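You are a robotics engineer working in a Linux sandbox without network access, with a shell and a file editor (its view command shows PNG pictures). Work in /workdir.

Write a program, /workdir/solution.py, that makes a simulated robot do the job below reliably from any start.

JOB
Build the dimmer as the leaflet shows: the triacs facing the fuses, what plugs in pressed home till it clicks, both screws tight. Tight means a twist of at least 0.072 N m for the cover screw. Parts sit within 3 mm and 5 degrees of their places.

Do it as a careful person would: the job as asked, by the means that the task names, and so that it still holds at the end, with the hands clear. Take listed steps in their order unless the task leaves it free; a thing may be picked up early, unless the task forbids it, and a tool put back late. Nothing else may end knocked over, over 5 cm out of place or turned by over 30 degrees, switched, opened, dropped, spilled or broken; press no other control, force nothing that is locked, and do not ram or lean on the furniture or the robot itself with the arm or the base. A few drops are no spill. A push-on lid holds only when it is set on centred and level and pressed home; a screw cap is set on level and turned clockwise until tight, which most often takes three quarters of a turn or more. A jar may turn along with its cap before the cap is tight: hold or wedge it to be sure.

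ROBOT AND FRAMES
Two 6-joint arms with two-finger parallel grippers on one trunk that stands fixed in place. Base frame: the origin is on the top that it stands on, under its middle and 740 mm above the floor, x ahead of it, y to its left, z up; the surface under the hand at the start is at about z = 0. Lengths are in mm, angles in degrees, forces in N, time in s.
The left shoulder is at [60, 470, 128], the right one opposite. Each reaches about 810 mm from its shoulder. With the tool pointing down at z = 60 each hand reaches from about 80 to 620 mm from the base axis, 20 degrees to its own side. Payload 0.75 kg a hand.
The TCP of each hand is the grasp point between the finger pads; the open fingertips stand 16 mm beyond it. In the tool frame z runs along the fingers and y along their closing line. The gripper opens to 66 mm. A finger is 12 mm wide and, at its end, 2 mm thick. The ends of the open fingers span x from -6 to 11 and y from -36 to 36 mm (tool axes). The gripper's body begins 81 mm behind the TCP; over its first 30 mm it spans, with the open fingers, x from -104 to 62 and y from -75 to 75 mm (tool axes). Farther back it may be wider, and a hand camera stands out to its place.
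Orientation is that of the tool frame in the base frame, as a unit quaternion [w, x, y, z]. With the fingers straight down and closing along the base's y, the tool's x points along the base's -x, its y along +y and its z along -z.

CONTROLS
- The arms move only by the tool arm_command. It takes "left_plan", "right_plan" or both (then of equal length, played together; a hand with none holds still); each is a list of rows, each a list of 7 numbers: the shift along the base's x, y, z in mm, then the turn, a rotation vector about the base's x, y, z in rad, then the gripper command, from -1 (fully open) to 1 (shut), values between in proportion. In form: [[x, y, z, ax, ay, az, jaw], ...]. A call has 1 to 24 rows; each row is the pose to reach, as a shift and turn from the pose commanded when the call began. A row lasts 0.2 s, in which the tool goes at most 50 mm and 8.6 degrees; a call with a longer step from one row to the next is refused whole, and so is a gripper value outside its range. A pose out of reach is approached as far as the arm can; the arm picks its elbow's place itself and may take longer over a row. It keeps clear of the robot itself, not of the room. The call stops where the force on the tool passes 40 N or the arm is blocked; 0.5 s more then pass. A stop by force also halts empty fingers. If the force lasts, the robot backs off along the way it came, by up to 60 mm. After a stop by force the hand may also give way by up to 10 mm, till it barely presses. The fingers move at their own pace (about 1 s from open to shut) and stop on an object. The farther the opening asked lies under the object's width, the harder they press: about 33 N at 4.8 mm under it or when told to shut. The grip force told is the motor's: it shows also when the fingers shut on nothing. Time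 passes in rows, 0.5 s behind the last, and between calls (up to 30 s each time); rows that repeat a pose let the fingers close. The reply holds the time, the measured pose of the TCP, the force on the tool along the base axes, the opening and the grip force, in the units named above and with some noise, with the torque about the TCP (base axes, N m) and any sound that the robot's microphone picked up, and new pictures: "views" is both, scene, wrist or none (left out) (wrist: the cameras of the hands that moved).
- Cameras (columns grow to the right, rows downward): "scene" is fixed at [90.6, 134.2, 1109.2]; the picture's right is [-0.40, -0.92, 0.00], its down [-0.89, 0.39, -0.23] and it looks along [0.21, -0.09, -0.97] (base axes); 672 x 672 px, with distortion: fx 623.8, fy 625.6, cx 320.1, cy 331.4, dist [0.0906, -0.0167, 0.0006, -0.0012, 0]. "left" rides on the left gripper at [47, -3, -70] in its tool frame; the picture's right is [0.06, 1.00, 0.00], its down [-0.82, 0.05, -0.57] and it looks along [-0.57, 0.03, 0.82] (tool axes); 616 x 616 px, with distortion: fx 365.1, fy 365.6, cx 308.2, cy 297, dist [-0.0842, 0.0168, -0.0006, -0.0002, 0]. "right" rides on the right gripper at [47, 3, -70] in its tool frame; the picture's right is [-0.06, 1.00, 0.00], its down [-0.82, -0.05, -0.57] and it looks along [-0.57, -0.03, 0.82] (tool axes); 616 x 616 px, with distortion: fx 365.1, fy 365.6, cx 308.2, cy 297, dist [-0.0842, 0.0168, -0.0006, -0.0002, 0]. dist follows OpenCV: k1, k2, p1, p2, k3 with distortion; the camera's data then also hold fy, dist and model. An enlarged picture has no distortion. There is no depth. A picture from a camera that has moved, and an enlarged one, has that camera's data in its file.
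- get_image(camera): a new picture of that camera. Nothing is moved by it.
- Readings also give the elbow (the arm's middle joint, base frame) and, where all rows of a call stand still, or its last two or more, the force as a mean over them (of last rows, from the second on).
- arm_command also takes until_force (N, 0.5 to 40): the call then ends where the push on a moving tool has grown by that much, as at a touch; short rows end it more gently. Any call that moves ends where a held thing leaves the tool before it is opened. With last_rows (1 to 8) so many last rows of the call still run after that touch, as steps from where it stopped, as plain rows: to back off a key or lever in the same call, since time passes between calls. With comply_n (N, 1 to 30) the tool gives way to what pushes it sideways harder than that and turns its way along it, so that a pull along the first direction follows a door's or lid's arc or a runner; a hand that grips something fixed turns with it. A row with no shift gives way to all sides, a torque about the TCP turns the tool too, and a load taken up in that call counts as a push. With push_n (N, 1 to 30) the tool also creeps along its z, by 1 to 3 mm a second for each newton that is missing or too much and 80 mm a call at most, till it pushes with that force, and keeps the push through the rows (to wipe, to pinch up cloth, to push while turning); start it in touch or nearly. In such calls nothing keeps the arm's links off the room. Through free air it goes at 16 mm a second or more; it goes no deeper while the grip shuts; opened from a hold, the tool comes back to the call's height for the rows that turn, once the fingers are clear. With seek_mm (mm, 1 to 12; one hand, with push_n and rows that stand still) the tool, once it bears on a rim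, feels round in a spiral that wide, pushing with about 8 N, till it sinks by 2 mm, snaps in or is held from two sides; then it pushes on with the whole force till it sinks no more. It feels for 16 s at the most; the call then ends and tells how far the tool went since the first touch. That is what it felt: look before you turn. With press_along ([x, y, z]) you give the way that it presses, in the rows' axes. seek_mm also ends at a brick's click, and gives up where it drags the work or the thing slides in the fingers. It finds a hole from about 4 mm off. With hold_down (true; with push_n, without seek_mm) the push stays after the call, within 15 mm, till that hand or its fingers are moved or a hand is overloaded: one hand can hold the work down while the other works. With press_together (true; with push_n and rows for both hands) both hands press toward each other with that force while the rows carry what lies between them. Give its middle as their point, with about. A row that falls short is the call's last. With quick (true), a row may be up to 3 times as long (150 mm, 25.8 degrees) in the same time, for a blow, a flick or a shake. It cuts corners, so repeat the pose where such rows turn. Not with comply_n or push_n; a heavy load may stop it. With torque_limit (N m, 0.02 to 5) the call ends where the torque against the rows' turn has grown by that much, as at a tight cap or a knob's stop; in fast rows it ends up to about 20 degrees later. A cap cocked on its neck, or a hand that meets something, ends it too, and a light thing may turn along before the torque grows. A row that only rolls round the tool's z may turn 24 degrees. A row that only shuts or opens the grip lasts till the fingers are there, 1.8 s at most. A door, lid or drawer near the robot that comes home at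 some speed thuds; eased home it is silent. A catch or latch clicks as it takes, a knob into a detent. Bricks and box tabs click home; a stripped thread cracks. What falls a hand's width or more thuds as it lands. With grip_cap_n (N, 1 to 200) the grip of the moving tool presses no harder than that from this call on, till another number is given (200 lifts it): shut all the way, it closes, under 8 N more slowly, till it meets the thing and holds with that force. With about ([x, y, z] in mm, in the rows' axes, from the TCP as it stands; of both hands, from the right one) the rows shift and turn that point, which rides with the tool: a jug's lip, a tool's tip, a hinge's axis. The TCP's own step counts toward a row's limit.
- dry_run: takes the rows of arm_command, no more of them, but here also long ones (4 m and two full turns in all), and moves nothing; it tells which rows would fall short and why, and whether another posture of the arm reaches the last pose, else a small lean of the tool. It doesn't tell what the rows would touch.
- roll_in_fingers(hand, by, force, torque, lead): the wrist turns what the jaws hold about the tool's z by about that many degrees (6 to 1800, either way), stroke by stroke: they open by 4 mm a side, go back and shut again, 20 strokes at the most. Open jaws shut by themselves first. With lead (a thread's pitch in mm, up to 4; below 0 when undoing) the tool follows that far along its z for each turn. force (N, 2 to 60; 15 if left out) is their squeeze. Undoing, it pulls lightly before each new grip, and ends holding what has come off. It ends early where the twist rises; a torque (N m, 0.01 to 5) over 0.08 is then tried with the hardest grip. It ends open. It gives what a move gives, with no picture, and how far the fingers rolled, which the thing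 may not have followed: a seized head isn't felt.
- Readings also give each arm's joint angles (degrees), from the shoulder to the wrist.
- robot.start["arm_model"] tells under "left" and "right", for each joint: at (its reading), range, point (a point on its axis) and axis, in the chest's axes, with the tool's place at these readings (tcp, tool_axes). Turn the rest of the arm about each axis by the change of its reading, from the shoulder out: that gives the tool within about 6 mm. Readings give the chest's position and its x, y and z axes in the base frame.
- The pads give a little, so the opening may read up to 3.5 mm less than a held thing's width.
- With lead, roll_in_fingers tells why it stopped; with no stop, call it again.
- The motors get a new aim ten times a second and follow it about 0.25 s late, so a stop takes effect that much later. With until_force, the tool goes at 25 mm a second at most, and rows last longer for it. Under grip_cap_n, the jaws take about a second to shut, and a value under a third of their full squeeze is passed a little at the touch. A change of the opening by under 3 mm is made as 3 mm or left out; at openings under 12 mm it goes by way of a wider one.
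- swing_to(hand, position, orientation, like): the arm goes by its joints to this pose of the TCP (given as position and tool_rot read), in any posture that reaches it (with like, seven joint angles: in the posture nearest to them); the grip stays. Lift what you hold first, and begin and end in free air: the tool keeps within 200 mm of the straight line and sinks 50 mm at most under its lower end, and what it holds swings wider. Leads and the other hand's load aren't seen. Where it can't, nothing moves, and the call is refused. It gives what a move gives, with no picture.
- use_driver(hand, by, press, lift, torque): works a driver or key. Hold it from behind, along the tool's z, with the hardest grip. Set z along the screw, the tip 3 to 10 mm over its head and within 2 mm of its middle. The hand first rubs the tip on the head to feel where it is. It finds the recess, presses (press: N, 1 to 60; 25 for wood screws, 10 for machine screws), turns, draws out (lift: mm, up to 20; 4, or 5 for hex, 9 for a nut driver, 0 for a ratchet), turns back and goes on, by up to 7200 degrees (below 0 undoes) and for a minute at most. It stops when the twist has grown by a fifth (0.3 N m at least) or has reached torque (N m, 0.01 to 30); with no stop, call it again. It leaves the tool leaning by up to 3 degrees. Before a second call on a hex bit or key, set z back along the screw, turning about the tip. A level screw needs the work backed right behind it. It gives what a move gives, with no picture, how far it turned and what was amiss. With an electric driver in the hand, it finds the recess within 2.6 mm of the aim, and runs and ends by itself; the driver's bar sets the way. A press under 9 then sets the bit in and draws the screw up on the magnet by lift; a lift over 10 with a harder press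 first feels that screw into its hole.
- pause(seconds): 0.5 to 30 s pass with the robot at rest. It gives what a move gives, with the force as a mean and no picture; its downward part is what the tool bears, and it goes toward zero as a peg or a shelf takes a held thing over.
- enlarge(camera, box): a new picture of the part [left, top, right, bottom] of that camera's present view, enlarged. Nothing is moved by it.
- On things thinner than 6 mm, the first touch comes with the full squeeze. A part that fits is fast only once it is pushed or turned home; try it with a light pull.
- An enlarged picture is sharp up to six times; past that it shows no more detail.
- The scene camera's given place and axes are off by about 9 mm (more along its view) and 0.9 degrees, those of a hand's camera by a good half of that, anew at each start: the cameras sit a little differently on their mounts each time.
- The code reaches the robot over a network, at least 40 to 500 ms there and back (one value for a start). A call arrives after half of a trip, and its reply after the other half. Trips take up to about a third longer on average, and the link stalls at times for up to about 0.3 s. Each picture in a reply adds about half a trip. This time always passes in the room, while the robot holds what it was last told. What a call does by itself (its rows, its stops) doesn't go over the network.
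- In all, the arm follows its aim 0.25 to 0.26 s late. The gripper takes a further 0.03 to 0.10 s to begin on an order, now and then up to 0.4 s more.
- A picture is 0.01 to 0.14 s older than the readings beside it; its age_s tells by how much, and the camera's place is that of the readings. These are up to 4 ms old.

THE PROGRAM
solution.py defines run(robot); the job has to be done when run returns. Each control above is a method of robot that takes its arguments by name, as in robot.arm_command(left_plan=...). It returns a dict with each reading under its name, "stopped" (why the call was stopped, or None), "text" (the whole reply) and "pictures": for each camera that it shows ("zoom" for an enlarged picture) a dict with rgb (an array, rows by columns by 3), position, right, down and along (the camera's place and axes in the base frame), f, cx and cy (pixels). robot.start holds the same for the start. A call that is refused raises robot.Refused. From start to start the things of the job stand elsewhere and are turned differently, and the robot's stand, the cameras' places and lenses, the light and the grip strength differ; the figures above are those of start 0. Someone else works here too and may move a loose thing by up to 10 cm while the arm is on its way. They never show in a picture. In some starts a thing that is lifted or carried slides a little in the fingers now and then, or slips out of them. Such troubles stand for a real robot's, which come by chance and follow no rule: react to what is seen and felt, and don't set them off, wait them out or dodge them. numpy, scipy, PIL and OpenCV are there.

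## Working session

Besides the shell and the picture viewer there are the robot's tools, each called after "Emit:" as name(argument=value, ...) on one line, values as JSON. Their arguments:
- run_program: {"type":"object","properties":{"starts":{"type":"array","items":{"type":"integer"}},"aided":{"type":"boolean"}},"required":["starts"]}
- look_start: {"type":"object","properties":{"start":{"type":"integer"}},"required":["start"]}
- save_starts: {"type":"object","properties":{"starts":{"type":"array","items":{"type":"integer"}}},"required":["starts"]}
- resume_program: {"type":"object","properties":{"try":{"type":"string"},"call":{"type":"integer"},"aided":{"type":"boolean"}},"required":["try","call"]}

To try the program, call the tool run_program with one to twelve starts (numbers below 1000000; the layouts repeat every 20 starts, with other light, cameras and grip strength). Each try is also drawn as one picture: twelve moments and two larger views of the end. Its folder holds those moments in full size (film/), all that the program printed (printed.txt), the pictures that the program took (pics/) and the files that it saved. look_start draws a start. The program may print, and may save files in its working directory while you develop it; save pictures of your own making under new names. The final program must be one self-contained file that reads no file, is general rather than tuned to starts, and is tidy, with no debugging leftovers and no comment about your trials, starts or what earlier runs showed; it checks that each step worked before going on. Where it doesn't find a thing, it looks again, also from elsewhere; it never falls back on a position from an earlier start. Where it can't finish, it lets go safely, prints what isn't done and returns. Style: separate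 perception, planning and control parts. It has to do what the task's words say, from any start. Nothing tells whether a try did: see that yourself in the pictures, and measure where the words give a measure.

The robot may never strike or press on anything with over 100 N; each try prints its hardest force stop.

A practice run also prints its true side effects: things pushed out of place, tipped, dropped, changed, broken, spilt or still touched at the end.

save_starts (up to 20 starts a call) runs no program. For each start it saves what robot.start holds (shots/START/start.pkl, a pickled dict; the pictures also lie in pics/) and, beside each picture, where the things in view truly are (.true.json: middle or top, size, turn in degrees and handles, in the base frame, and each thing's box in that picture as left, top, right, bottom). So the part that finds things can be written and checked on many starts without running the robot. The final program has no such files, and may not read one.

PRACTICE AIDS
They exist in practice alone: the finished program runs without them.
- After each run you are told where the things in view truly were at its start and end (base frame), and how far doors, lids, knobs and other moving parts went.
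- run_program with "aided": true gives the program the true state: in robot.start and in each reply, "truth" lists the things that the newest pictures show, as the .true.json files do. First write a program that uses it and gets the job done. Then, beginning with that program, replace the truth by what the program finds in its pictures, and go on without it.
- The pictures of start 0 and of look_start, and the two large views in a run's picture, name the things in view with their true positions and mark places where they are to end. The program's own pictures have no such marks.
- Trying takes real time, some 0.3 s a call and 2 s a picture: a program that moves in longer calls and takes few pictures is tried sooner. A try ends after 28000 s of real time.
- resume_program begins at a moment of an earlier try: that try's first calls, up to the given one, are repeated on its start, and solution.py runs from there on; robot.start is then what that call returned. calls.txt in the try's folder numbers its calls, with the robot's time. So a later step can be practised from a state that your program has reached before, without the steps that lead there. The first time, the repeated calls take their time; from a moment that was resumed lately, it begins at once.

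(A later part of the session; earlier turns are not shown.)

```bash
cd /workdir && cat src/e_fitting.py src/f_finding.py
```

```text
# ======================================================================================
# Perception, part 1: pictures, and the pose of a known shape from its edges
# ======================================================================================

WARMTH = np.array([1.0, 0.0, -1.0], np.float32)


def tone(rgb):
    """Logarithmic colour, in which a step at an edge depends little on exposure and colour cast."""
    return np.log(np.asarray(rgb, np.float32) + 18.0)


class View:
    """A picture with its lens, the best known pose of its camera (x right, y down, z ahead) and the fingers in it."""

    def __init__(self, picture, gains=(1.0, 1.0, 1.0)):
        self.rgb, self.fingers = np.uint8(np.minimum(picture["rgb"] * np.float32(gains) + 0.5, 255)), []
        self.focal = np.array([picture["f"], picture.get("fy", picture["f"])], float)
        self.centre = np.array([picture["cx"], picture["cy"]], float) - 0.5
        self.dist = np.array(picture.get("dist", np.zeros(5)), float)
        axes = np.array([picture["right"], picture["down"], picture["along"]], float).T
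        self.pose = frame(Rotation.from_matrix(axes).as_matrix(), picture["position"])
        self.size = np.array(self.rgb.shape[1::-1])
        self._tones = {}

    def remade(self, rgb, focal, centre):
        """A view from the same camera with other pixels."""
        view = copy.copy(self)
        view.rgb, view.focal, view.centre, view._tones = rgb, focal, centre, {}
        view.size = np.array(rgb.shape[1::-1])
        return view

    def around(self, point, radius, detail=6.0):
        """The part of the view within a radius of a point, with at most `detail` pixels to the mm."""
        middle, half = self.project(point), radius * self.scale(point) * 1.3 + 8
        low = np.clip(middle - half, 0, self.size - 8).astype(int)
        high = np.clip(middle + half, low + 8, self.size).astype(int)
        rgb = self.rgb[low[1]:high[1], low[0]:high[0]]
        size = np.maximum(((high - low) * min(1.0, detail / self.scale(point))).round().astype(int), 4)
        shrink = size / (high - low)
        return self.remade(cv2.resize(rgb, size, interpolation=cv2.INTER_AREA), self.focal * shrink,
                           (self.centre - low + 0.5) * shrink - 0.5)

    def smoothed(self, blur):
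        if -blur not in self._tones:
            self._tones[-blur] = cv2.GaussianBlur(np.float32(self.rgb), (0, 0), blur)
        return self._tones[-blur]

    def tones(self, blur):
        if blur not in self._tones:
            self._tones[blur] = cv2.GaussianBlur(tone(self.rgb), (0, 0), blur)
        return self._tones[blur]

    def project(self, points):
        local = apply(inverse(self.pose), points)
        plane = np.clip(local[..., :2] / np.maximum(local[..., 2:], 1.0), -2.0, 2.0)
        x, y = plane[..., 0], plane[..., 1]
        k1, k2, p1, p2, k3 = self.dist
        r2 = np.minimum(x * x + y * y, 1.6)
        gain = 1 + r2 * (k1 + r2 * (k2 + r2 * k3))
        bent = np.stack([x * gain + 2 * p1 * x * y + p2 * (r2 + 2 * x * x),
                         y * gain + p1 * (r2 + 2 * y * y) + 2 * p2 * x * y], -1)
        return bent * self.focal + self.centre

    def rays(self, pixels):
        plane = (np.asarray(pixels, float).reshape(-1, 1, 2) - self.centre) / self.focal
        if self.dist.any():
            plane = cv2.undistortPoints(plane, np.eye(3), self.dist)
        rays = np.c_[plane[:, 0], np.ones(len(plane))] @ self.pose[:3, :3].T
        return rays / np.linalg.norm(rays, axis=1, keepdims=True)

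    def on_level(self, pixels, z):
        """Where the rays through the pixels meet the level plane at height z."""
        rays = self.rays(pixels)
        return self.pose[:3, 3] + rays * ((z - self.pose[2, 3]) / np.minimum(rays[:, 2:], -1e-3))

    def contains(self, pixels, margin=0.0):
        return ((pixels >= margin) & (pixels <= self.size - 1 - margin)).all(-1)

    def scale(self, point):
        """Pixels per mm at a point."""
        return self.focal[0] / max(apply(inverse(self.pose), point)[2], 10.0)


def sample(image, pixels):
    """Bilinear samples of an image at an array of pixel positions with two leading axes."""
    pixels = pixels.astype(np.float32)
    return cv2.remap(image, pixels[..., 0], pixels[..., 1], cv2.INTER_LINEAR, borderMode=cv2.BORDER_REPLICATE)


class Outline:
    """Points on the visible edges of a shape, each with the colour step that is expected across it."""

    def __init__(self, view, solids, pose, others=(), spacing=4.0, limit=900, faintest=0.2):
        edges, eye = solids.edges, apply(inverse(pose), view.pose[:3, 3])
        sight = eye - (edges[:, :3] + edges[:, 3:6]) / 2
        front_a, front_b = (edges[:, 6:9] * sight).sum(1) > 0, (edges[:, 9:12] * sight).sum(1) > 0
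        edges = edges[(front_a != front_b) | (front_a & (edges[:, 12] > 0))]
        ends = view.project(apply(pose, edges[:, :6].reshape(-1, 2, 3)))
        lengths = np.minimum(np.linalg.norm(ends[:, 1] - ends[:, 0], axis=1), 1500.0)
        totals = np.r_[0.0, np.cumsum(lengths)]
        marks = np.arange(spacing / 2, totals[-1], max(spacing, totals[-1] / (4 * limit)))
        which = np.searchsorted(totals, marks, side="right") - 1
        share = ((marks - totals[which]) / lengths[which])[:, None]
        self.edges, self.ways = which, edges[which, 3:6] - edges[which, :3]
        self.points = edges[which, :3] + share * self.ways
        self.ways /= np.linalg.norm(self.ways, axis=1, keepdims=True)
        self.steps, self.shiny = np.zeros_like(self.points), np.zeros(len(self.points), bool)
        self._keep(view.contains(view.project(apply(pose, self.points)), 4))
        if len(self.points):
            self._expect(view, solids, pose, others, faintest)
        if len(self.points) > limit:
            self._keep(np.linspace(0, len(self.points) - 1, limit).astype(int))

    def _keep(self, which):
        self.points, self.edges, self.ways = self.points[which], self.edges[which], self.ways[which]
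        self.steps, self.shiny = self.steps[which], self.shiny[which]

    def _expect(self, view, solids, pose, others, faintest):
        pixels, normals = self.seen(view, pose)
        rays = view.rays(np.vstack([pixels - 0.7 * normals, pixels + 0.7 * normals]))
        depth, colour, shiny, owner = cast(view.pose[:3, 3], rays, [(solids, pose), *others])
        depth, colour, owner = depth.reshape(2, -1), tone(colour).reshape(2, -1, 3), owner.reshape(2, -1)
        distance = np.linalg.norm(apply(pose, self.points) - view.pose[:3, 3], axis=1)
        slack = 0.6 + 3.0 * distance / view.focal[0]
        open_to, own = depth > distance - slack, (owner == 0) & (np.abs(depth - distance) < slack + 2.5)
        visible = own.any(0) & open_to.any(0) & (open_to | own).all(0)
        self.steps, shiny = colour[1] - colour[0], shiny.reshape(2, -1)
        self.shiny, size = shiny.any(0), np.linalg.norm(self.steps, axis=1)
        self._keep(visible & ((shiny[0] != shiny[1]) | (size >= faintest)))

    def seen(self, view, pose):
        """Pixel positions of the points and the edges' normals in the picture."""
        pixels = view.project(apply(pose, self.points))
        along = view.project(apply(pose, self.points + 0.1 * self.ways)) - pixels
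        along /= np.linalg.norm(along, axis=1, keepdims=True) + 1e-12
        return pixels, along[:, ::-1] * (-1, 1)

    def agreement(self, changes):
        """How far measured colour changes (points along the last axis but one) go the expected way."""
        size = np.linalg.norm(self.steps, axis=1) + 1e-9
        along, power = (changes * (self.steps / size[:, None])).sum(-1), (changes ** 2).sum(-1)
        across = np.sqrt(np.maximum(power - along ** 2, 0.0))
        warming = (changes @ WARMTH) * np.clip(8 * (self.steps @ WARMTH), -2.0, 2.0)
        return np.where(self.shiny, 0.4 * np.sqrt(power) + warming, (along - 0.5 * across) / np.clip(size, 0.4, 1.0))

    def scores(self, view, poses, width):
        """Rates trial poses by the colour steps found within `width` pixels of the edges."""
        _, normals = self.seen(view, poses[len(poses) // 2])
        pixels = view.project(np.einsum("kij,nj->kni", poses[:, :3, :3], self.points) + poses[:, None, :3, 3])
        image = view.tones(max(0.7, round(0.6 * width, 1)))
        changes = sample(image, pixels + width * normals) - sample(image, pixels - width * normals)
        return np.clip(self.agreement(changes), 0.0, 0.6).mean(1) / 0.6

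    def match(self, view, pose, reach):
        """For each point, the offset along its normal to the likeliest edge, and whether there is one."""
        pixels, normals = self.seen(view, pose)
        offsets = np.arange(-reach - 1.5, reach + 1.51, 0.5)
        image, tangents = view.smoothed(0.7), normals[:, ::-1] * (1, -1)
        line = pixels + offsets[:, None, None] * normals
        profile = sum(sample(image, line + t * tangents) for t in (-1.2, 0.0, 1.2)) / 3
        strength = self.agreement((profile[4:] - profile[:-4]) / (0.5 * (profile.min(0) + profile.max(0)) + 18.0))
        offsets, middle = offsets[3:-3], strength[1:-1]
        peaks = (middle >= strength[:-2]) & (middle > strength[2:]) & (middle > 0.09)
        merit = np.where(peaks, np.minimum(middle, 0.7) * np.exp(-0.5 * (offsets[:, None] / (0.7 * reach)) ** 2), 0.0)
        best, column = merit.argmax(0), np.arange(len(pixels))
        before, at, after = strength[best, column], middle[best, column], strength[best + 2, column]
        fraction = np.clip(0.5 * (after - before) / np.maximum(2 * at - before - after, 1e-6), -0.5, 0.5)
        return pixels, normals, offsets[best] + 0.5 * fraction, merit.max(0) > 0


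class Fit:
    """A measured pose: `quality` is the share of edge points found, `information` its inverse covariance."""

    def __init__(self, pose, quality=0.0, count=0, information=None):
        self.pose, self.quality, self.count, self.information = pose, quality, count, information


def fit_edges(view, solids, pose, sigma, others=(), reach=6.0, basis=None):
    """Refines a pose on the picture's edges; sigma is its spread along and about the axes of a basis (else the base's)."""
    prior, within = pose, inverse(shift(*pose[:3, 3]) if basis is None else basis) @ pose
    axes = np.kron(np.eye(2), within[:3, :3])
    axes[:3, 3:] = np.cross(within[:3, 3], within[:3, :3].T).T
    stiffness = axes.T @ np.diag(1 / np.asarray(sigma) ** 2) @ axes
    nudges = [from_twist(row) for row in np.diag([0.01] * 3 + [1e-4] * 3)]
    result = Fit(pose)
    for stage in (reach, max(2.5, reach / 2), 2.0):
        outline = Outline(view, solids, pose, others)
        if len(outline.points) < 8:
            return Fit(pose)
        for _ in range(2):
            pixels, normals, offsets, found = outline.match(view, pose, stage)
            slopes = np.stack([((view.project(apply(pose @ nudge, outline.points)) - pixels) * normals).sum(1)
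                               for nudge in nudges], 1) / ([0.01] * 3 + [1e-4] * 3)
            pull = stiffness @ to_twist(inverse(pose) @ prior)
            trust = min(1.0, 60.0 / max(found.sum(), 1)) / math.hypot(0.5, 0.2 * view.scale(pose[:3, 3])) ** 2
            step = np.zeros(6)
            for width in np.linspace(stage, max(0.6, stage / 4), 6):
                weights = trust * found / (1 + ((offsets - slopes @ step) / width) ** 2) ** 2
                information = slopes.T @ (slopes * weights[:, None])
                step = np.linalg.solve(information + stiffness, slopes.T @ (weights * offsets) + pull)
            pose = pose @ from_twist(step)
            good = found & (np.abs(offsets - slopes @ step) < 1.2)
            result = Fit(pose, good.mean(), int(good.sum()), information)
    return result


def search_edges(view, solids, pose, trials, width, others=()):
    """The best of some trial poses near a pose, judged by the edges that show at that pose."""
    outline = Outline(view, solids, pose, others, limit=300)
    if len(outline.points) < 8:
        return pose, 0.0
    trials = np.array(trials)
    scores = np.concatenate([outline.scores(view, part, width)
                             for part in np.array_split(trials, 1 + len(trials) // 1500)])
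    return trials[scores.argmax()], float(scores.max())


def slides(pose, axes, reach, step):
    """Trial poses on a square grid along two directions."""
    ticks = np.arange(-round(reach / step), round(reach / step) + 1) * step
    return [moved(pose, a * axes[0] + b * axes[1]) for a in ticks for b in ticks]

# ======================================================================================
# Perception, part 2: finding things on the table
# ======================================================================================

WORK_AREA = np.array([[-20.0, -380.0], [660.0, 640.0]])


def hue_of(tones):
    return np.stack([tones @ WARMTH, tones @ (-0.5, 1.0, -0.5)], -1)


def colour_gains(pictures):
    """Gains that undo a camera's colour cast, judged by the table: the bluest of the large plain areas in its pictures."""
    rgb = np.vstack([cv2.resize(rgb, (100, 100), interpolation=cv2.INTER_AREA).reshape(-1, 3) for rgb in pictures])
    rgb = rgb[tone(rgb).mean(1) > 4.1]
    hue, edges = hue_of(tone(rgb)), [np.arange(-0.9, 0.6, 0.01), np.arange(-0.15, 0.2, 0.01)]
    votes = cv2.GaussianBlur(np.histogram2d(*hue.T, edges)[0], (0, 0), 2.0)
    peak = np.argwhere((votes == cv2.dilate(votes, np.ones((9, 9)))) & (votes >= 0.2 * votes.max()))[0]
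    nearest = np.argsort(np.linalg.norm(hue - [edge[k] for edge, k in zip(edges, peak)], axis=1))[:len(hue) // 12]
    gains = TABLE / np.median(rgb[nearest], axis=0)
    return gains / gains.mean()


def balanced(view):
    """The view with uneven light and what is left of its colour cast taken out, judged by the table top."""
    shrink = min(1.0, 0.25 / view.scale(view.on_level(view.size / 2, 0.0)[0]))
    tones = tone(cv2.resize(view.rgb, None, fx=shrink, fy=shrink, interpolation=cv2.INTER_AREA))
    light, hue = tones.mean(2), hue_of(tones)
    plausible = (light > 4.1) & (np.abs(hue - (-0.22, 0.02)) < (0.2, 0.07)).all(2)
    if plausible.mean() < 0.03:
        return view
    edges = [np.arange(-0.45, 0.0, 0.01), np.arange(-0.06, 0.1, 0.01)]
    votes = cv2.GaussianBlur(np.histogram2d(*hue[plausible].T, edges)[0], (0, 0), 2.0)
    usual = np.array([edge[k] for edge, k in zip(edges, np.unravel_index(votes.argmax(), votes.shape))])
    expected, table = usual, np.median(tones[plausible], axis=0)
    for _ in range(4):
        bare = (plausible & (np.abs(hue - expected) < (0.05, 0.03)).all(2) & (light > table.mean(-1) - 0.25))
        weight = cv2.GaussianBlur(bare.astype(np.float32), (0, 0), 12)[..., None] + 1e-3
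        table = (cv2.GaussianBlur(tones * bare[..., None], (0, 0), 12) + 1e-3 * table) / weight
        expected = hue_of(table)
    gain = cv2.resize(np.float32(TABLE / (np.exp(table) - 18.0)), view.size)
    return view.remade(cv2.multiply(view.rgb, gain, dtype=cv2.CV_8U), view.focal, view.centre)
< truncated lines 267-316 >
...ithin the picture and not hidden."""
    eye, points = view.pose[:3, 3], apply(pose, kind.skin[::len(kind.skin) // 40 + 1])
    framed = view.contains(view.project(points), 3) & (apply(inverse(view.pose), points)[:, 2] > 0)
    if not framed.any():
        return 0.0
    distance = np.linalg.norm(points[framed] - eye, axis=1)
    return (cast(eye, (points[framed] - eye) / distance[:, None], others)[0] > distance - 3).sum() / len(points)


def colour_spots(view, colour, breadth):
    """Rays to the middles of the patches of a colour that have about a breadth, and how well each matches it."""
    small = view.around(view.on_level(view.size / 2, 0.0)[0], 1e4, 24.0 / breadth)
    mask = np.uint8(shows(small.rgb, colour, colour == STEEL))
    if colour == GREY:
        mask[mismatch(small.rgb, GREY, 0.7) > mismatch(small.rgb, BEIGE, 0.3)] = 0
    for shape, pose in view.fingers:
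        for solid in shape:
            cv2.fillConvexPoly(mask, cv2.convexHull(np.int32(small.project(apply(pose, solid.points)))), 0)
    mask = cv2.morphologyEx(mask, cv2.MORPH_OPEN, np.ones((3, 3), np.uint8))
    mask = cv2.morphologyEx(mask, cv2.MORPH_CLOSE, cv2.getStructuringElement(cv2.MORPH_ELLIPSE, (9, 9)))
    _, _, stats, middles = cv2.connectedComponentsWithStats(mask)
    scales = np.array([small.scale(point) for point in small.on_level(middles, 0.0)])
    match = 1 - np.abs(np.log2(np.sqrt(stats[:, cv2.CC_STAT_AREA]) / (scales * breadth)))
    match[0] = 0.0
    return small.rays(middles)[match > 0], match[match > 0]


RESTING = spread((6, 6, 0.1), (0.15, 0.15, 10))


def swung(poses, angles):
    return [frame(rot_z(angle)[:3, :3] @ pose[:3, :3], pose[:3, 3]) for pose in poses for angle in angles]


def track(view, kind, guess, others, reach, swing=6.0, sigma=RESTING, drop=0.0):
    """Measures a resting thing that is within `reach` mm of a guess (and `drop` mm in height)."""
    view = view.around(guess[:3, 3], kind.radius + reach)
    pose, step, scale = guess, reach / 4, view.scale(guess[:3, 3])
    if kind.turns == 0 and abs(guess[2, 2]) > 0.9:
        swing, sigma = 0.0, np.r_[sigma[:5], 1e-3]
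    while True:
        trials = swung(slides(pose, np.eye(3), 4 * step, step), np.unique(np.linspace(-swing, swing, 5)))
        trials = [moved(trial, height * UP) for trial in trials for height in np.unique(np.linspace(-drop, drop, 3))]
        pose, _ = search_edges(view, kind.solids, pose, trials, max(1.5, 0.8 * step * scale), others)
        if step * scale < 3.0:
            return fit_edges(view, kind.solids, pose, sigma, others, 4.0)
        step, swing, drop = step / 3, swing / 2, drop / 2


def track_either(view, kind, guess, *arguments):
    """As track, but a large thing, whose outline is alike after a half turn, is tried both ways round."""
    middle = apply(guess, (kind.corners.min(0) + kind.corners.max(0)) / 2)
    return max((track(view, kind, turned(guess, rot_z(turn), middle), *arguments)
                for turn in (0, 180)[:1 + (kind in (BASE, *LARGE))]), key=lambda fit: fit.count)


def track_near(view, kind, guess, others):
    """Measures a resting thing in a close view; gives the fit and how well the thing's colours bear it out."""
    nearby, colours = spread((6, 6, 0.8), (0.3, 0.3, 10)), balanced(view)
    if kind is SCREW:
        fits = [track(view, kind, guess, others, reach, 10.0, nearby) for reach in (2.5, 5.0, 10.0)]
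        return max(((fit, coverage(colours, kind, fit.pose, others)) for fit in fits), key=lambda pair: pair[0].count * pair[1])
    fit = track_either(view, kind, guess, others, 10.0, 6.0, nearby)
    if fit.quality < 0.6:
        wider = track_either(view, kind, guess, others, 22.0, 16.0, nearby)
        fit = wider if wider.quality > fit.quality + 0.08 else fit
    return fit, coverage(colours, kind, fit.pose, others)


def screw_axis(view, pose):
    """A screw's axis from the floor of the cross in its head, which looks alike after a quarter turn; and how alike."""
    ticks, disc = np.linspace(-2.4, 2.4, 49), np.hypot(*np.mgrid[-15:16, -15:16]) <= 15
    floor = np.stack([*np.meshgrid(ticks, ticks), np.full((49, 49), -RECESS_DEPTH)], -1) + SCREW_TOP
    patch = sample(view.smoothed(1.0), view.project(apply(pose, floor))).mean(-1)
    windows = np.lib.stride_tricks.sliding_window_view(patch, disc.shape)
    windows = (windows - windows[..., disc].mean(-1)[..., None, None]) * disc
    likeness = (windows * np.rot90(windows, axes=(2, 3))).sum((2, 3)) / ((windows ** 2).sum((2, 3)) + 1.0)
    weights = np.maximum(likeness - likeness.max() + 0.1, 0)
    x, y = np.array([weights.sum(0), weights.sum(1)]) @ ticks[15:-15] / weights.sum()
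    return pose[:3, :3] @ unit((-x, -y, RECESS_DEPTH)), likeness.max()


def track_held(view, kind, guess, others, basis):
    """Measures a thing between the fingers, whose pads lie at a basis; it takes clear signs to believe that it slid."""
    sharp, view = view, view.around(guess[:3, 3], kind.radius + 12)

    def refit(slips, width, sigma, reach):
        pose, _ = search_edges(view, kind.solids, guess, [basis @ slip @ inverse(basis) @ guess for slip in slips], width, others)
        return fit_edges(view, kind.solids, pose, sigma, others, reach, basis)

    firm = spread((0.6, 0.3, 0.6), (1.0, 1.5, 1.0))
    if kind is SCREW:
        best = refit([shift(x / 4, y / 4) @ shift(*z * unit(apply(inverse(basis), view.pose[:3, 3])))
                      for x, y, z in itertools.product(range(-16, 17), range(-2, 3), (-3, 0, 3))],
                     1.5, spread((3.0, 0.3, 3.0), 1.0), 3)
        top = apply(best.pose, SCREW_TOP)
        if angle_between(view.pose[:3, 3] - top, best.pose[:3, 2]) < 24:
            axis, likeness = screw_axis(sharp, best.pose)
            P('  cross', round(likeness, 2), round(angle_between(axis, best.pose[:3, 2]), 1)) #dev
            best.pose = turned(best.pose, aligning(best.pose[:3, 2], 0.8 * axis + 0.2 * best.pose[:3, 2]), top)
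            best.quality *= likeness > 0.55
    else:
        best = fit_edges(view, kind.solids, guess, firm, others, 6, basis)
        for step in (1.0, 3.0) if best.quality < 0.7 else ():
            slips = [shift(x, 0, z) @ rot_y(angle * min(3.0, 60 / kind.radius))
                     for x, z, angle in itertools.product(np.arange(-4, 5) * step, repeat=3)]
            fit = refit(slips, max(1.5, 0.7 * step * view.scale(guess[:3, 3])), spread((1.5, 0.4, 1.5), (1.5, 5, 1.5)), 4 + 2 * step)
            if fit.quality > best.quality + 0.14 and fit.count > best.count:
                best = fit
    if kind is DRIVER:
        rocking = itertools.product(np.arange(-6, 6.1, 0.3), repeat=2)
        trials = [best.pose @ turned(np.eye(4), rot_y(a) @ rot_x(b), 88 * UP) for a, b in rocking]
        pose, _ = search_edges(view, kind.solids, best.pose, trials, 1.5, others)
        best = fit_edges(view, kind.solids, pose, spread(1.5, 3), others, 3, basis)
    elif kind.turns == 0:
        best.pose = frame(aligning(guess[:3, 2], best.pose[:3, 2])[:3, :3] @ guess[:3, :3], best.pose[:3, 3])
    return best


def seated(view, kind, expected, others, heights=(0.0,)):
    """The pose of a thing if a close view shows it to sit where it is expected, or at some height over that; else None."""
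    fit, expected = max(((track(view, kind, guess, others, 1.6, 0.0, spread((2, 2, 1), 2)), guess)
                         for guess in (moved(expected, height * UP) for height in heights)), key=lambda pair: pair[0].count)
    P('  seated', round(fit.quality, 2), fit.pose[:3, 3] - expected[:3, 3], round(angle_between(fit.pose[:3, 2], expected[:3, 2]), 1)) #dev
    SHOW('seated', view, kind, fit.pose, others) #dev
    level = angle_between(fit.pose[:3, 2], expected[:3, 2]) < (2 if kind in LARGE else 6)
    return fit.pose if fit.quality > 0.4 and gap(fit.pose, expected)[0] < 3.5 and level else None


def screw_height(view, hole, others):
    """How far a screw's head is off the rim of a hole, by a close and slanting view; None if it shows no screw there."""
    pose = seated(view, SCREW, hole, others, np.linspace(0, STANDING, 5))
    if pose is None:
        return None
    eye, top = apply(inverse(hole), np.array([view.pose[:3, 3], apply(pose, SCREW_TOP)]))
    ray = unit(top - eye)
    on_axis = top - ray * (top[:2] @ ray[:2]) / (ray[:2] @ ray[:2] + 0.01)
    P('  height', top, on_axis, ray) #dev
    return float(np.clip(on_axis[2] - SCREW_TOP[2], 0.0, STANDING))


def recognise(view, kind, rest, key_point, spot, others):
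    """The likeliest pose of a thing that lies in a given way with its key colour at a spot, and its score."""
    step = max(1.5, kind.radius / 16)
    view = view.around(spot, 2 * kind.radius, 3.0 / step)
    upright = abs(rest[2, 2]) > 0.9
    period = 360 // kind.turns if upright and kind.turns else 1 if upright else 180 if kind.flips else 360
    rated = []
    for yaw in range(0, period, 30):
        poses = [moved(pose, (spot - apply(pose, key_point)) * (1, 1, 0))
                 for pose in swung([rest], (yaw - 10, yaw, yaw + 10))]
        trials = [trial for pose in poses for trial in slides(pose, np.eye(3), 3 * step, step)]
        pose, score = search_edges(view, kind.solids, poses[1], trials, 2.2, others)
        rated.append((score * coverage(view, kind, pose, others), pose))
    best = (0.0, rest)
    for score, pose in sorted(rated, key=lambda pair: -pair[0])[:3]:
        if score > 0.1:
            fit = track_either(view, kind, pose, others, 2 * step)
            best = max(best, (math.sqrt(fit.quality) * coverage(view, kind, fit.pose, others), fit.pose),
                       key=lambda pair: pair[0])
    return best


def creases(view, kind, pose, others):
    """The length (mm) of the edges within a thing's outline that a close view shows, less that of those it lacks."""
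    scale = view.scale(pose[:3, 3])
    outline = Outline(view, kind.solids, pose, others, 0.4 * scale, 4000, 0.0)
    if not len(outline.points):
        return 0.0
    pixels, normals = outline.seen(view, pose)
    beside = view.rays([pixels - 0.5 * scale * normals, pixels + 0.5 * scale * normals])
    inner = (cast(view.pose[:3, 3], beside, [(kind.solids, pose), *others])[3].reshape(2, -1) == 0).all(0)
    profiles = sample(view.tones(0.7), pixels + np.linspace(-0.7, 0.7, 15)[:, None, None] * scale * normals)
    total = 0.0
    for edge in np.unique(outline.edges[inner]):
        along = inner & (outline.edges == edge)
        if along.sum() > 7:
            steps = np.linalg.norm(np.median(profiles[3:, along] - profiles[:-3, along], axis=1), axis=1)
            strength = steps[1:-1][(steps[1:-1] >= steps[:-2]) & (steps[1:-1] >= steps[2:])].max(initial=0.0)
            total += 0.4 * along.sum() * np.clip(strength / 0.035 - 1.0, -1.0, 1.0)
    return total


def patchiness(view, kind, pose, others):
    """The area (mm2) of a close view that is unlike the rest of what should have the same colour."""
    grid = np.stack(np.meshgrid(*(np.arange(0, size, 2.0) for size in view.size)), -1)
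    tones = sample(view.tones(0.7), grid).reshape(-1, 3)
    colours = cast(view.pose[:3, 3], view.rays(grid), [(kind.solids, pose), *others])[1]
    groups = np.unique(colours.round(), axis=0, return_inverse=True)[1].ravel()
    usual = np.array([np.median(tones[groups == group], axis=0) for group in range(groups.max() + 1)])
    return np.minimum(((tones - usual[groups]) ** 2).sum(1), 1.0).sum() * (2 / view.scale(pose[:3, 3])) ** 2


def rate_twins(view, kind, pose, others):
    """Measures a resting thing in a close view as each of its look-alike poses; gives their scores and poses."""
    view = view.around(pose[:3, 3], kind.radius + 3, 9.0)
    fits = [fit_edges(view, kind.solids, pose @ twin, spread((3, 3, 2), (0.5, 0.5, 5)), others, 9.0) for twin in kind.twins]
    return np.array([creases(view, kind, fit.pose, others) - patchiness(view, kind, fit.pose, others) for fit in fits]), fits


def strange_spots(view, others, colour, height, breadth):
    """Where a colour shows that the known things don't account for: clearness, point, and the level under it."""
    eye, (rays, clearness) = view.pose[:3, 3], colour_spots(view, colour, breadth)
    depth, behind, shiny, owner = cast(eye, rays, others)
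    strange = ~((owner >= 0) & (shows(behind, colour) | shiny)) & (rays[:, 2] < -0.5)
    flats = {index: other for index, other in enumerate(others) if any(other[0] is kind.solids for kind in FLAT)}
    for ray, distance, clear, index in zip(rays[strange], depth[strange], clearness[strange], owner[strange]):
        ground = max(eye[2] + distance * ray[2], 0.0)
        for level in () if ground > 70 else (0.0, ground) if index in flats else (0.0,):
            spot = eye + ray * (level + height - eye[2]) / ray[2]
            buried = level == 0 and cast(spot + 200 * UP, -UP[None], flats.values())[3][0] >= 0
            if (not buried and ((spot[:2] > WORK_AREA[0]) & (spot[:2] < WORK_AREA[1])).all()
                    and all(norm(spot[:2] - middle) > radius for middle, radius in FEET)):
                yield clear * -ray[2], spot, level


def suspects(sights, colour, height, breadth):
    """Spots at which several views agree on a strange colour, the clearest first, each with its best view.

    Each sight is a balanced view with the things known to be in it.
    """
    spots = [(*spot, sight) for sight in sights for spot in strange_spots(*sight, colour, height, breadth)]
    groups = []
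    for clear, spot, level, sight in sorted(spots, key=lambda entry: -entry[0]):
        near = [group for group in groups if norm(group[1] - spot) < 0.4 * breadth + 2 and abs(group[2] - level) < 2]
        if near:
            near[0][0].setdefault(id(sight), clear)
        else:
            groups.append(({id(sight): clear}, spot, level, sight))
    return [group[1:] for group in sorted(groups, key=lambda group: -sum(sorted(group[0].values())[-3:]))]


def evidence(sights, kind, pose):
    """How well the views that should show a thing at a pose do show it (0 to 1)."""
    scores, weights = [], []
    for view, others in sights:
        share = exposure(view, kind, pose, others)
        if share > 0.3:
            scores.append(coverage(view, kind, pose, others))
            weights.append(share ** 2 * view.scale(pose[:3, 3]))
    return np.dot(scores, weights) / (sum(weights) + 0.05)


def detect(sights, kind, usual=True):
    """Scores and poses of what may be further things of a kind, the likeliest spots first."""
    count = 1 if usual else None
    for colour, key_point, breadth in kind.keys[:count]:
        for spot, level, (view, others) in suspects(sights, colour, apply(kind.rests[0], key_point)[2], breadth)[:10]:
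            score, pose = max((recognise(view, kind, moved(rest, level * UP), key_point, spot, others)
                               for rest in kind.rests[:count]), key=lambda pair: pair[0])
            if score > 0.2:
                yield (score + 2 * evidence(sights, kind, pose)) / 3, pose
```

```bash
cd /workdir && cat src/j_arm.py src/k_looking.py
```

```text
# ======================================================================================
# Control, part 1: one arm with its gripper and hand camera
# ======================================================================================

FRICTION = np.array([0.2, 0.72, 0.42, 0.3, 0.2, 0.25])
STIFFNESS = np.array([75.0, 300.0, 300.0, 95.0, 125.0, 40.0])


def shortfall(reply):
    """The last row that a reply says is out of reach (0 for none), and by how many mm."""
    found = re.search(r"(?:fall short|as the arm can): row ([\d, ]+)(?:.*?short by ([\d.]+) mm)?", reply["text"])
    return (max(map(int, re.findall(r"\d+", found[1]))), float(found[2] or "inf")) if found else (0, 0.0)


class Arm:
    """Works in true joint angles and poses: the readings, corrected by the calibration.

    FRICTION (degrees) is how far each joint trails its command, STIFFNESS (N m per rad) how it yields to load.
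    `command` is the pose last sent to the robot; it lies ahead of the joint angles aimed at by `lead`.
    """

    def __init__(self, robot, side):
        self.robot, self.side = robot, side
        self.jaw, self.heard, self.partner = -1.0, "", None
        self.load, self.taken = None, None
        self.bias, self.lead, self.gains = np.zeros(3), np.zeros(6), np.ones(3)
        self.at_limit, self.barred = False, []
        self.note(robot.start)
        self.command = turned(self.read, aligning(self.read[:3, 2], -UP), self.read[:3, 3])
        self.calibration = Calibration(side, inverse(self.read) @ View(robot.start["pictures"][side]).pose)

    @property
    def offsets(self):
        return self.calibration.offsets

    def fixtures(self):
        """The parts of the robot that this arm must keep off: the camera's post, both feet and the other arm, parked."""
        solids = [rod(26, 0, 1000, BLACK), rod(POST_FOOT, 0, 26, BLACK)]
        for x, y, _ in SHOULDERS.values():
            solids += [rod(ARM_FOOT, 0, 80, BLACK, x, y), rod(62, 0, 200, BLACK, x, y)]
        other = [SHOULDERS[self.partner.side], forward(self.partner.side, PARKED)[:3, 3]]
        return solids + [Solid(np.vstack([rod(110, 0, 1000, BLACK, x, y).points for x, y, _ in other]))]

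    def reach(self, pose):
        """Joint angles for a pose of the tool, or None if they aren't well within the arm's range."""
        joints = backward(self.side, pose)
        return joints if joints is not None and allowed(joints - self.offsets) else None

    def is_barred(self, pose):
        """Whether the arm has fallen short at or over a pose."""
        return any(norm((pose - other)[:2, 3]) < 10 and gap(pose, other)[1] < 7 for other in self.barred)

    def clear_of_post(self, joints):
        """Whether the forearm keeps off the scene camera's post."""
        _, elbow, wrist, _ = links(self.side, joints)
        return np.linalg.norm(np.linspace(elbow[:2, 3], wrist[:2, 3], 12), axis=1).min() > 75

    def far_from_body(self, joints, probe):
        """Whether the hand, going by the readings as the robot does, keeps well off the post and the arm's own foot."""
        points = apply(forward(self.side, joints - self.offsets), probe.points)
        from_shoulder = np.linalg.norm((points - SHOULDERS[self.side])[:, :2], axis=1)
        return (np.linalg.norm(points[:, :2], axis=1).min() > 60
                and (from_shoulder > np.where(points[:, 2] < 80, 120, 80)).all())

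    def rehearse(self, joints):
        """Asks the robot whether it would come down onto some joint angles."""
        pose = forward(self.side, joints)
        lead_in = np.linspace(self.aimed, self.solve(moved(pose, 40 * UP)), 12)
        rows = [*lead_in, *(self.solve(moved(pose, height * UP)) + 1.3 * FRICTION * self.sinking(pose) for height in (32, 16, 0))]
        return shortfall(self.send(self.robot.dry_run, rows))[0] <= len(lead_in)

    def note(self, reply):
        w, x, y, z = reply[self.side + "_tool_rot"]
        self.read = frame(Rotation.from_quat([x, y, z, w]).as_matrix(), reply[self.side + "_position"] + self.bias)
        self.opening, self.reply = reply[self.side + "_opening"], reply
        self.force = np.array(reply.get(self.side + "_mean force", reply[self.side + "_wrist_force"]))
        self.heard += reply["text"]

    def heard_click(self):
        """Whether something has snapped in, and not popped out again."""
        return max(self.heard.rfind("snap"), self.heard.rfind("click")) > self.heard.rfind("pop")

    @property
    def joints(self):
        return backward(self.side, self.read) + self.offsets

    @property
    def pose(self):
        return forward(self.side, self.joints)

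    @property
    def camera(self):
        return self.calibration.camera(self.joints - self.offsets)

    def command_for(self, joints):
        return forward(self.side, joints - self.offsets + self.lead)

    def send(self, call, rows, **options):
        """Gives joint angles to a call of the robot, as rows relative to the present command."""
        plan = [np.r_[(pose - self.command)[:3, 3], to_twist(pose @ inverse(self.command))[3:], self.jaw].tolist()
                for pose in map(self.command_for, rows)]
        try:
            return call(**{self.side + "_plan": plan}, **options)
        except self.robot.Refused as refusal:
            raise Trouble(f"a move was refused: {refusal}") from refusal

    def play(self, rows, **options):
        """Runs through joint angles, one set a row."""
        for part in np.array_split(np.array(rows), math.ceil(len(rows) / 20)):
            self.note(self.send(self.robot.arm_command, part, **options))
            self.command = self.command_for(part[-1])
            row, distance = shortfall(self.reply)
            self.at_limit = row == len(part)
            if self.reply["stopped"] or distance > (7 if self.at_limit else 14) or gap(self.command, self.read)[0] > 45:
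                self.barred += [] if self.reply["stopped"] else [forward(self.side, rows[-1])]
                self.command, self.lead = self.read, np.zeros(6)
                raise Trouble(self.reply["stopped"] or "the arm fell short")

    @property
    def aimed(self):
        return backward(self.side, self.command) + self.offsets - self.lead

    def paced(self, waypoints, speed=1.0):
        """Rows along straight legs in joint space, each eased in and out."""
        rows = []
        for a, b in zip(waypoints, waypoints[1:]):
            poses = [forward(self.side, a + (b - a) * share) for share in np.linspace(0, 1, 9)]
            steps = np.array([gap(p, q) for p, q in zip(poses, poses[1:])]) / (42.0, 7.6)
            length = max(8 * steps.max(), np.abs(b - a).max() / 10.0) / speed
            if length > 0.02:
                pace = np.ones(math.ceil(length + 1))
                pace[[0, -1]] = 0.5
                rows += [a + (b - a) * share for share in np.cumsum(pace) / pace.sum()]
        return rows

    def travel(self, waypoints, speed=1.0):
        rows = self.paced([self.aimed, *waypoints], speed)
        if rows:
            self.play(rows)

    def solve(self, pose):
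        joints = backward(self.side, pose)
        if joints is None:
            raise Trouble("out of reach")
        return joints

    def sinking(self, pose):
        """The way each joint turns as the tool goes down through a pose."""
        return np.clip((self.solve(moved(pose, -UP)) - self.solve(pose)) / 0.004, -1.0, 1.0)

    def run_up(self, pose):
        """Joint angles a little over a pose, from which every joint has a good way to turn as the tool comes down."""
        return self.solve(moved(pose, 7 * UP)) - 2.6 * FRICTION * np.sign(self.sinking(pose) + 0.5)

    def approach(self, pose, tolerance=None, via=(), point=(0, 0, 0)):
        """Comes down slowly onto a pose, with the slack of every joint taken up on the same side.

        So approached, the arm trails its command by a repeatable amount, which each pass takes into the lead.
        """
        start, goal = self.run_up(pose), self.solve(pose)
        ramp = [start + (goal - start) * share for share in (0.0, 0.2, 0.42, 0.62, 0.8, 0.92, 0.98, 1.0)]
        for gain in (1.0,) if tolerance is None else (0.6, 0.5, 0.4, 0.3):
            self.play(self.paced([self.aimed, *via, start]) + ramp)
            miss = apply(self.pose, point) - apply(pose, point)
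            if self.at_limit:
                break
            self.lead, via = self.lead + (gain if norm(miss) < 2.0 else 1.0) * (goal - self.joints), ()
            P('    app', miss, self.joints - goal, self.lead) #dev
            if tolerance is None or norm(miss * (1, 1, 0.4)) < tolerance:
                break

    def glide(self, pose, step=3.0):
        """Goes straight to a pose at a given number of mm a row."""
        start = forward(self.side, self.aimed)
        distance, angle = gap(start, pose)
        count = math.ceil(max(distance / step, angle / 4.0)) + 1
        shares = np.minimum(np.arange(1, count + 1) / (count - 0.6), 1.0)
        self.play([self.solve(blend(start, pose, share)) for share in shares])

    def rise(self, height):
        """Goes straight up after coming down, the slack of the joints taken up first."""
        pose = forward(self.side, self.aimed)
        slack = -1.6 * FRICTION * self.sinking(pose)
        heights = [h for h in (0, 1, 3, 7, 13, 21, 31, 43, 57, 72, 88) if h < height] + [height] * 2
        rows = [backward(self.side, moved(pose, h * UP)) for h in heights]
        self.play([joints + slack for joints in rows if joints is not None])

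    def press(self, pose, force):
        """Leans on whatever holds the tool at a pose, straight down with a force in N."""
        joints = self.solve(pose)
        lever = jacobian(self.side, joints)[2] * math.degrees(1e-3)
        start, goal = self.aimed, joints - np.degrees(force * lever / STIFFNESS)
        self.play([start + (goal - start) * share for share in (0.25, 0.5, 0.75, 1.0, 1.0, 1.0)])

    def roll(self, degrees, axis, step=22.0):
        """Turns the tool about the z axis of a pose that is given in its own frame."""
        start, count = forward(self.side, self.aimed) @ axis, math.ceil(abs(degrees) / step)
        self.play([self.solve(start @ rot_z(degrees * k / count) @ inverse(axis)) for k in range(1, count + 1)])

    def twist(self, degrees, axis, torque):
        """Rolls in small steps until something holds against a torque in N m; says whether it did."""
        felt = 0.0
        while degrees > 0 and felt < torque:
            step = 8.0 if felt < torque / 3 else 3.0
            self.roll(step, axis, 4.0)
            degrees, felt = degrees - step, self.reply[self.side + "_moment"][2]
            P('    twist', degrees, felt, self.force, apply(self.pose, axis[:3, 3])) #dev
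        return felt >= torque

    def unwind(self, axis):
        """Rolls back until nothing holds against the roll any more."""
        for _ in range(8):
            if self.reply[self.side + "_moment"][2] > 0.02:
                self.roll(-2.5, axis)
                P('    unwind', self.reply[self.side + "_moment"][2]) #dev

    def set_opening(self, opening):
        """Chooses the opening that the fingers take during the next move."""
        self.jaw = float(np.clip(1 - 2 * opening / WIDEST, -1.0, 1.0))

    @property
    def wanted_opening(self):
        return (1 - self.jaw) * WIDEST / 2

    def grip(self, opening):
        self.set_opening(opening)
        self.play([self.aimed] * 2)

    def view(self, picture):
        view = View(picture, self.gains)
        self.read = view.pose @ inverse(self.calibration.told)
        view.pose, view.fingers = self.camera, [(finger_shape(self.opening), self.pose)]
        return view

    def look(self):
        """A picture at rest; it also tells how the readings differ from the place that is stated for the camera."""
        self.play([self.aimed], views="wrist")
        read, view = self.read, self.view(self.reply["pictures"][self.side])
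        self.bias = self.bias + self.read[:3, 3] - read[:3, 3]
        return view

    def look_closely(self, view, point, radius):
        """An enlarged picture of the surroundings of a point, which must show in the present view."""
        half = float(np.clip(radius * view.scale(point), view.size[0] / 12, view.size[0] / 2 - 1))
        x, y = map(float, np.clip(view.project(point), half, view.size - half))
        reply = self.robot.enlarge(camera=self.side, box=[x - half, y - half, x + half, y + half])
        return self.view(reply["pictures"]["zoom"])


# ======================================================================================
# Control, part 2: looking about
# ======================================================================================

ROUGHLY = spread(15, 4)


class Lookout:
    """Moves the hand cameras about to calibrate the arms and to keep the world up to date."""

    def __init__(self, robot):
        self.robot, self.world = robot, World()
        self.left, self.right = Arm(robot, "left"), Arm(robot, "right")
        self.left.partner, self.right.partner = self.right, self.left

    def way(self, arm, joints):
        """Waypoints that take the hand, with whatever it holds, to some joint angles."""
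        probe = Probe(max(arm.opening, arm.wanted_opening), arm.load)
        return route(arm, Terrain(self.world, arm, arm.load), probe, arm.aimed, joints)

    def park(self, arm):
        if np.abs(arm.aimed - PARKED).max() > 6:
            arm.travel(self.way(arm, PARKED))

    def look_from(self, arm, joints):
        arm.travel(self.way(arm, joints))
        if arm.load is None:
            arm.set_opening(WIDEST)
        return arm.look()

    def look_at(self, arm, point, distance, sight=-UP):
        """A view of a point, from as near a line of sight as is handy."""
        options = viewpoints(arm, Terrain(self.world, arm, arm.load), point, distance)
        if not options:
            raise Trouble("no place to look from")
        return self.look_from(arm, min(options, key=lambda option: angle_between(option[1], sight)
                                       + 0.12 * np.abs(option[0] - arm.aimed).max())[0])

    def find_base(self):
        """Finds the base roughly, by the scene camera; if need be with the left arm swung out of its way."""
        self.right.travel([PARKED])
        best = (0.0, None)
        for swing in (10, 80, -35):
            if best[0] < 0.72:
                self.left.travel([PARKED + (swing, 0, 0, 0, 0, 0)])
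                picture = self.robot.get_image(camera="scene")["pictures"]["scene"]
                view = balanced(View(picture, colour_gains([picture["rgb"]])))
                best = max([best, *detect([(view, [])], BASE)], key=lambda pair: pair[0])
        if best[0] < 0.5:
            raise Trouble("the base is not to be seen")
        return Thing(BASE, best[1])

    def calibrate(self, arm, thing, count):
        """Looks at a thing in postures as unlike as can be, to learn where the arm truly is."""
        calibration, used, pictures = arm.calibration, [], []
        terrain, options = Terrain(self.world, arm), []
        for distance in (255, 320, 380):
            if len(options) < 30:
                options += [(joints, angle_between(sight, -UP)) for joints, sight
                            in viewpoints(arm, terrain, thing.pose[:3, 3], distance) if sight[2] < -0.62]
        for _ in range(2 * count):
            if len(calibration.sightings) >= count or len(used) >= len(options):
                break
            used.append(max(options, key=lambda option: min((norm((option[0] - other) * (1, 1, 1, 1, 1, 0.45))
                                                             for other in used), default=0.0) - 0.6 * option[1])[0])
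            view = self.look_from(arm, used[-1])
            pictures.append(view.rgb)
            if calibration.fingers is None and calibration.see_fingers(view, arm.pose, arm.opening):
                view.pose = arm.camera
            others, first = self.world.scene(view, thing), not calibration.sightings
            fit = (track_either if first else track)(view, thing.kind, thing.pose, others, 64 if first else 16, 8, ROUGHLY, 16 if first else 4)
            for reach in (6, 4):
                fit = fit_edges(view, thing.kind.solids, fit.pose, ROUGHLY, others, reach)
            if fit.quality > 0.45 and calibration.fingers is not None:
                calibration.see(arm.joints - arm.offsets, view, thing, fit)
        if len(calibration.sightings) < 3:
            raise Trouble(f"the {arm.side} arm can't make out the {thing.kind.name}")
        arm.gains = arm.gains * colour_gains(pictures)
        P('GAINS', arm.side, arm.gains) #dev

    def views_of(self, places):
        """Balanced views of places on the table, as far as the left hand can get them."""
        views = []
        for x, y in places:
            with contextlib.suppress(Trouble):
                views.append(balanced(self.look_at(self.left, np.array([x, y, 0.0]), 280)))
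        return views

    def sweep(self, offset=0.0):
        """Views that cover the work area."""
        columns = np.array([170.0, 330.0, 490.0]) - offset / 2
        return self.views_of((x, y) for row, y in enumerate(np.arange(480 - offset, -200, -190))
                             for x in columns[::(-1) ** row])

    def search(self, kind, near):
        """The loose things of a kind; if none is known, looks for one near a place, round it, and all over."""
        ring = [near[:2] + 90 * rot_z(angle)[:2, 0] for angle in (45, 135, 225, 315)]
        for look in (lambda: self.views_of([near[:2]]), lambda: self.views_of(ring), self.sweep, lambda: self.sweep(95)):
            if not self.world.loose(kind):
                self.world.take_stock(look())
        if not self.world.loose(kind):
            self.world.mirages.clear()
            raise Trouble(f"the {kind.name} is not to be found")
        return self.world.loose(kind)
```

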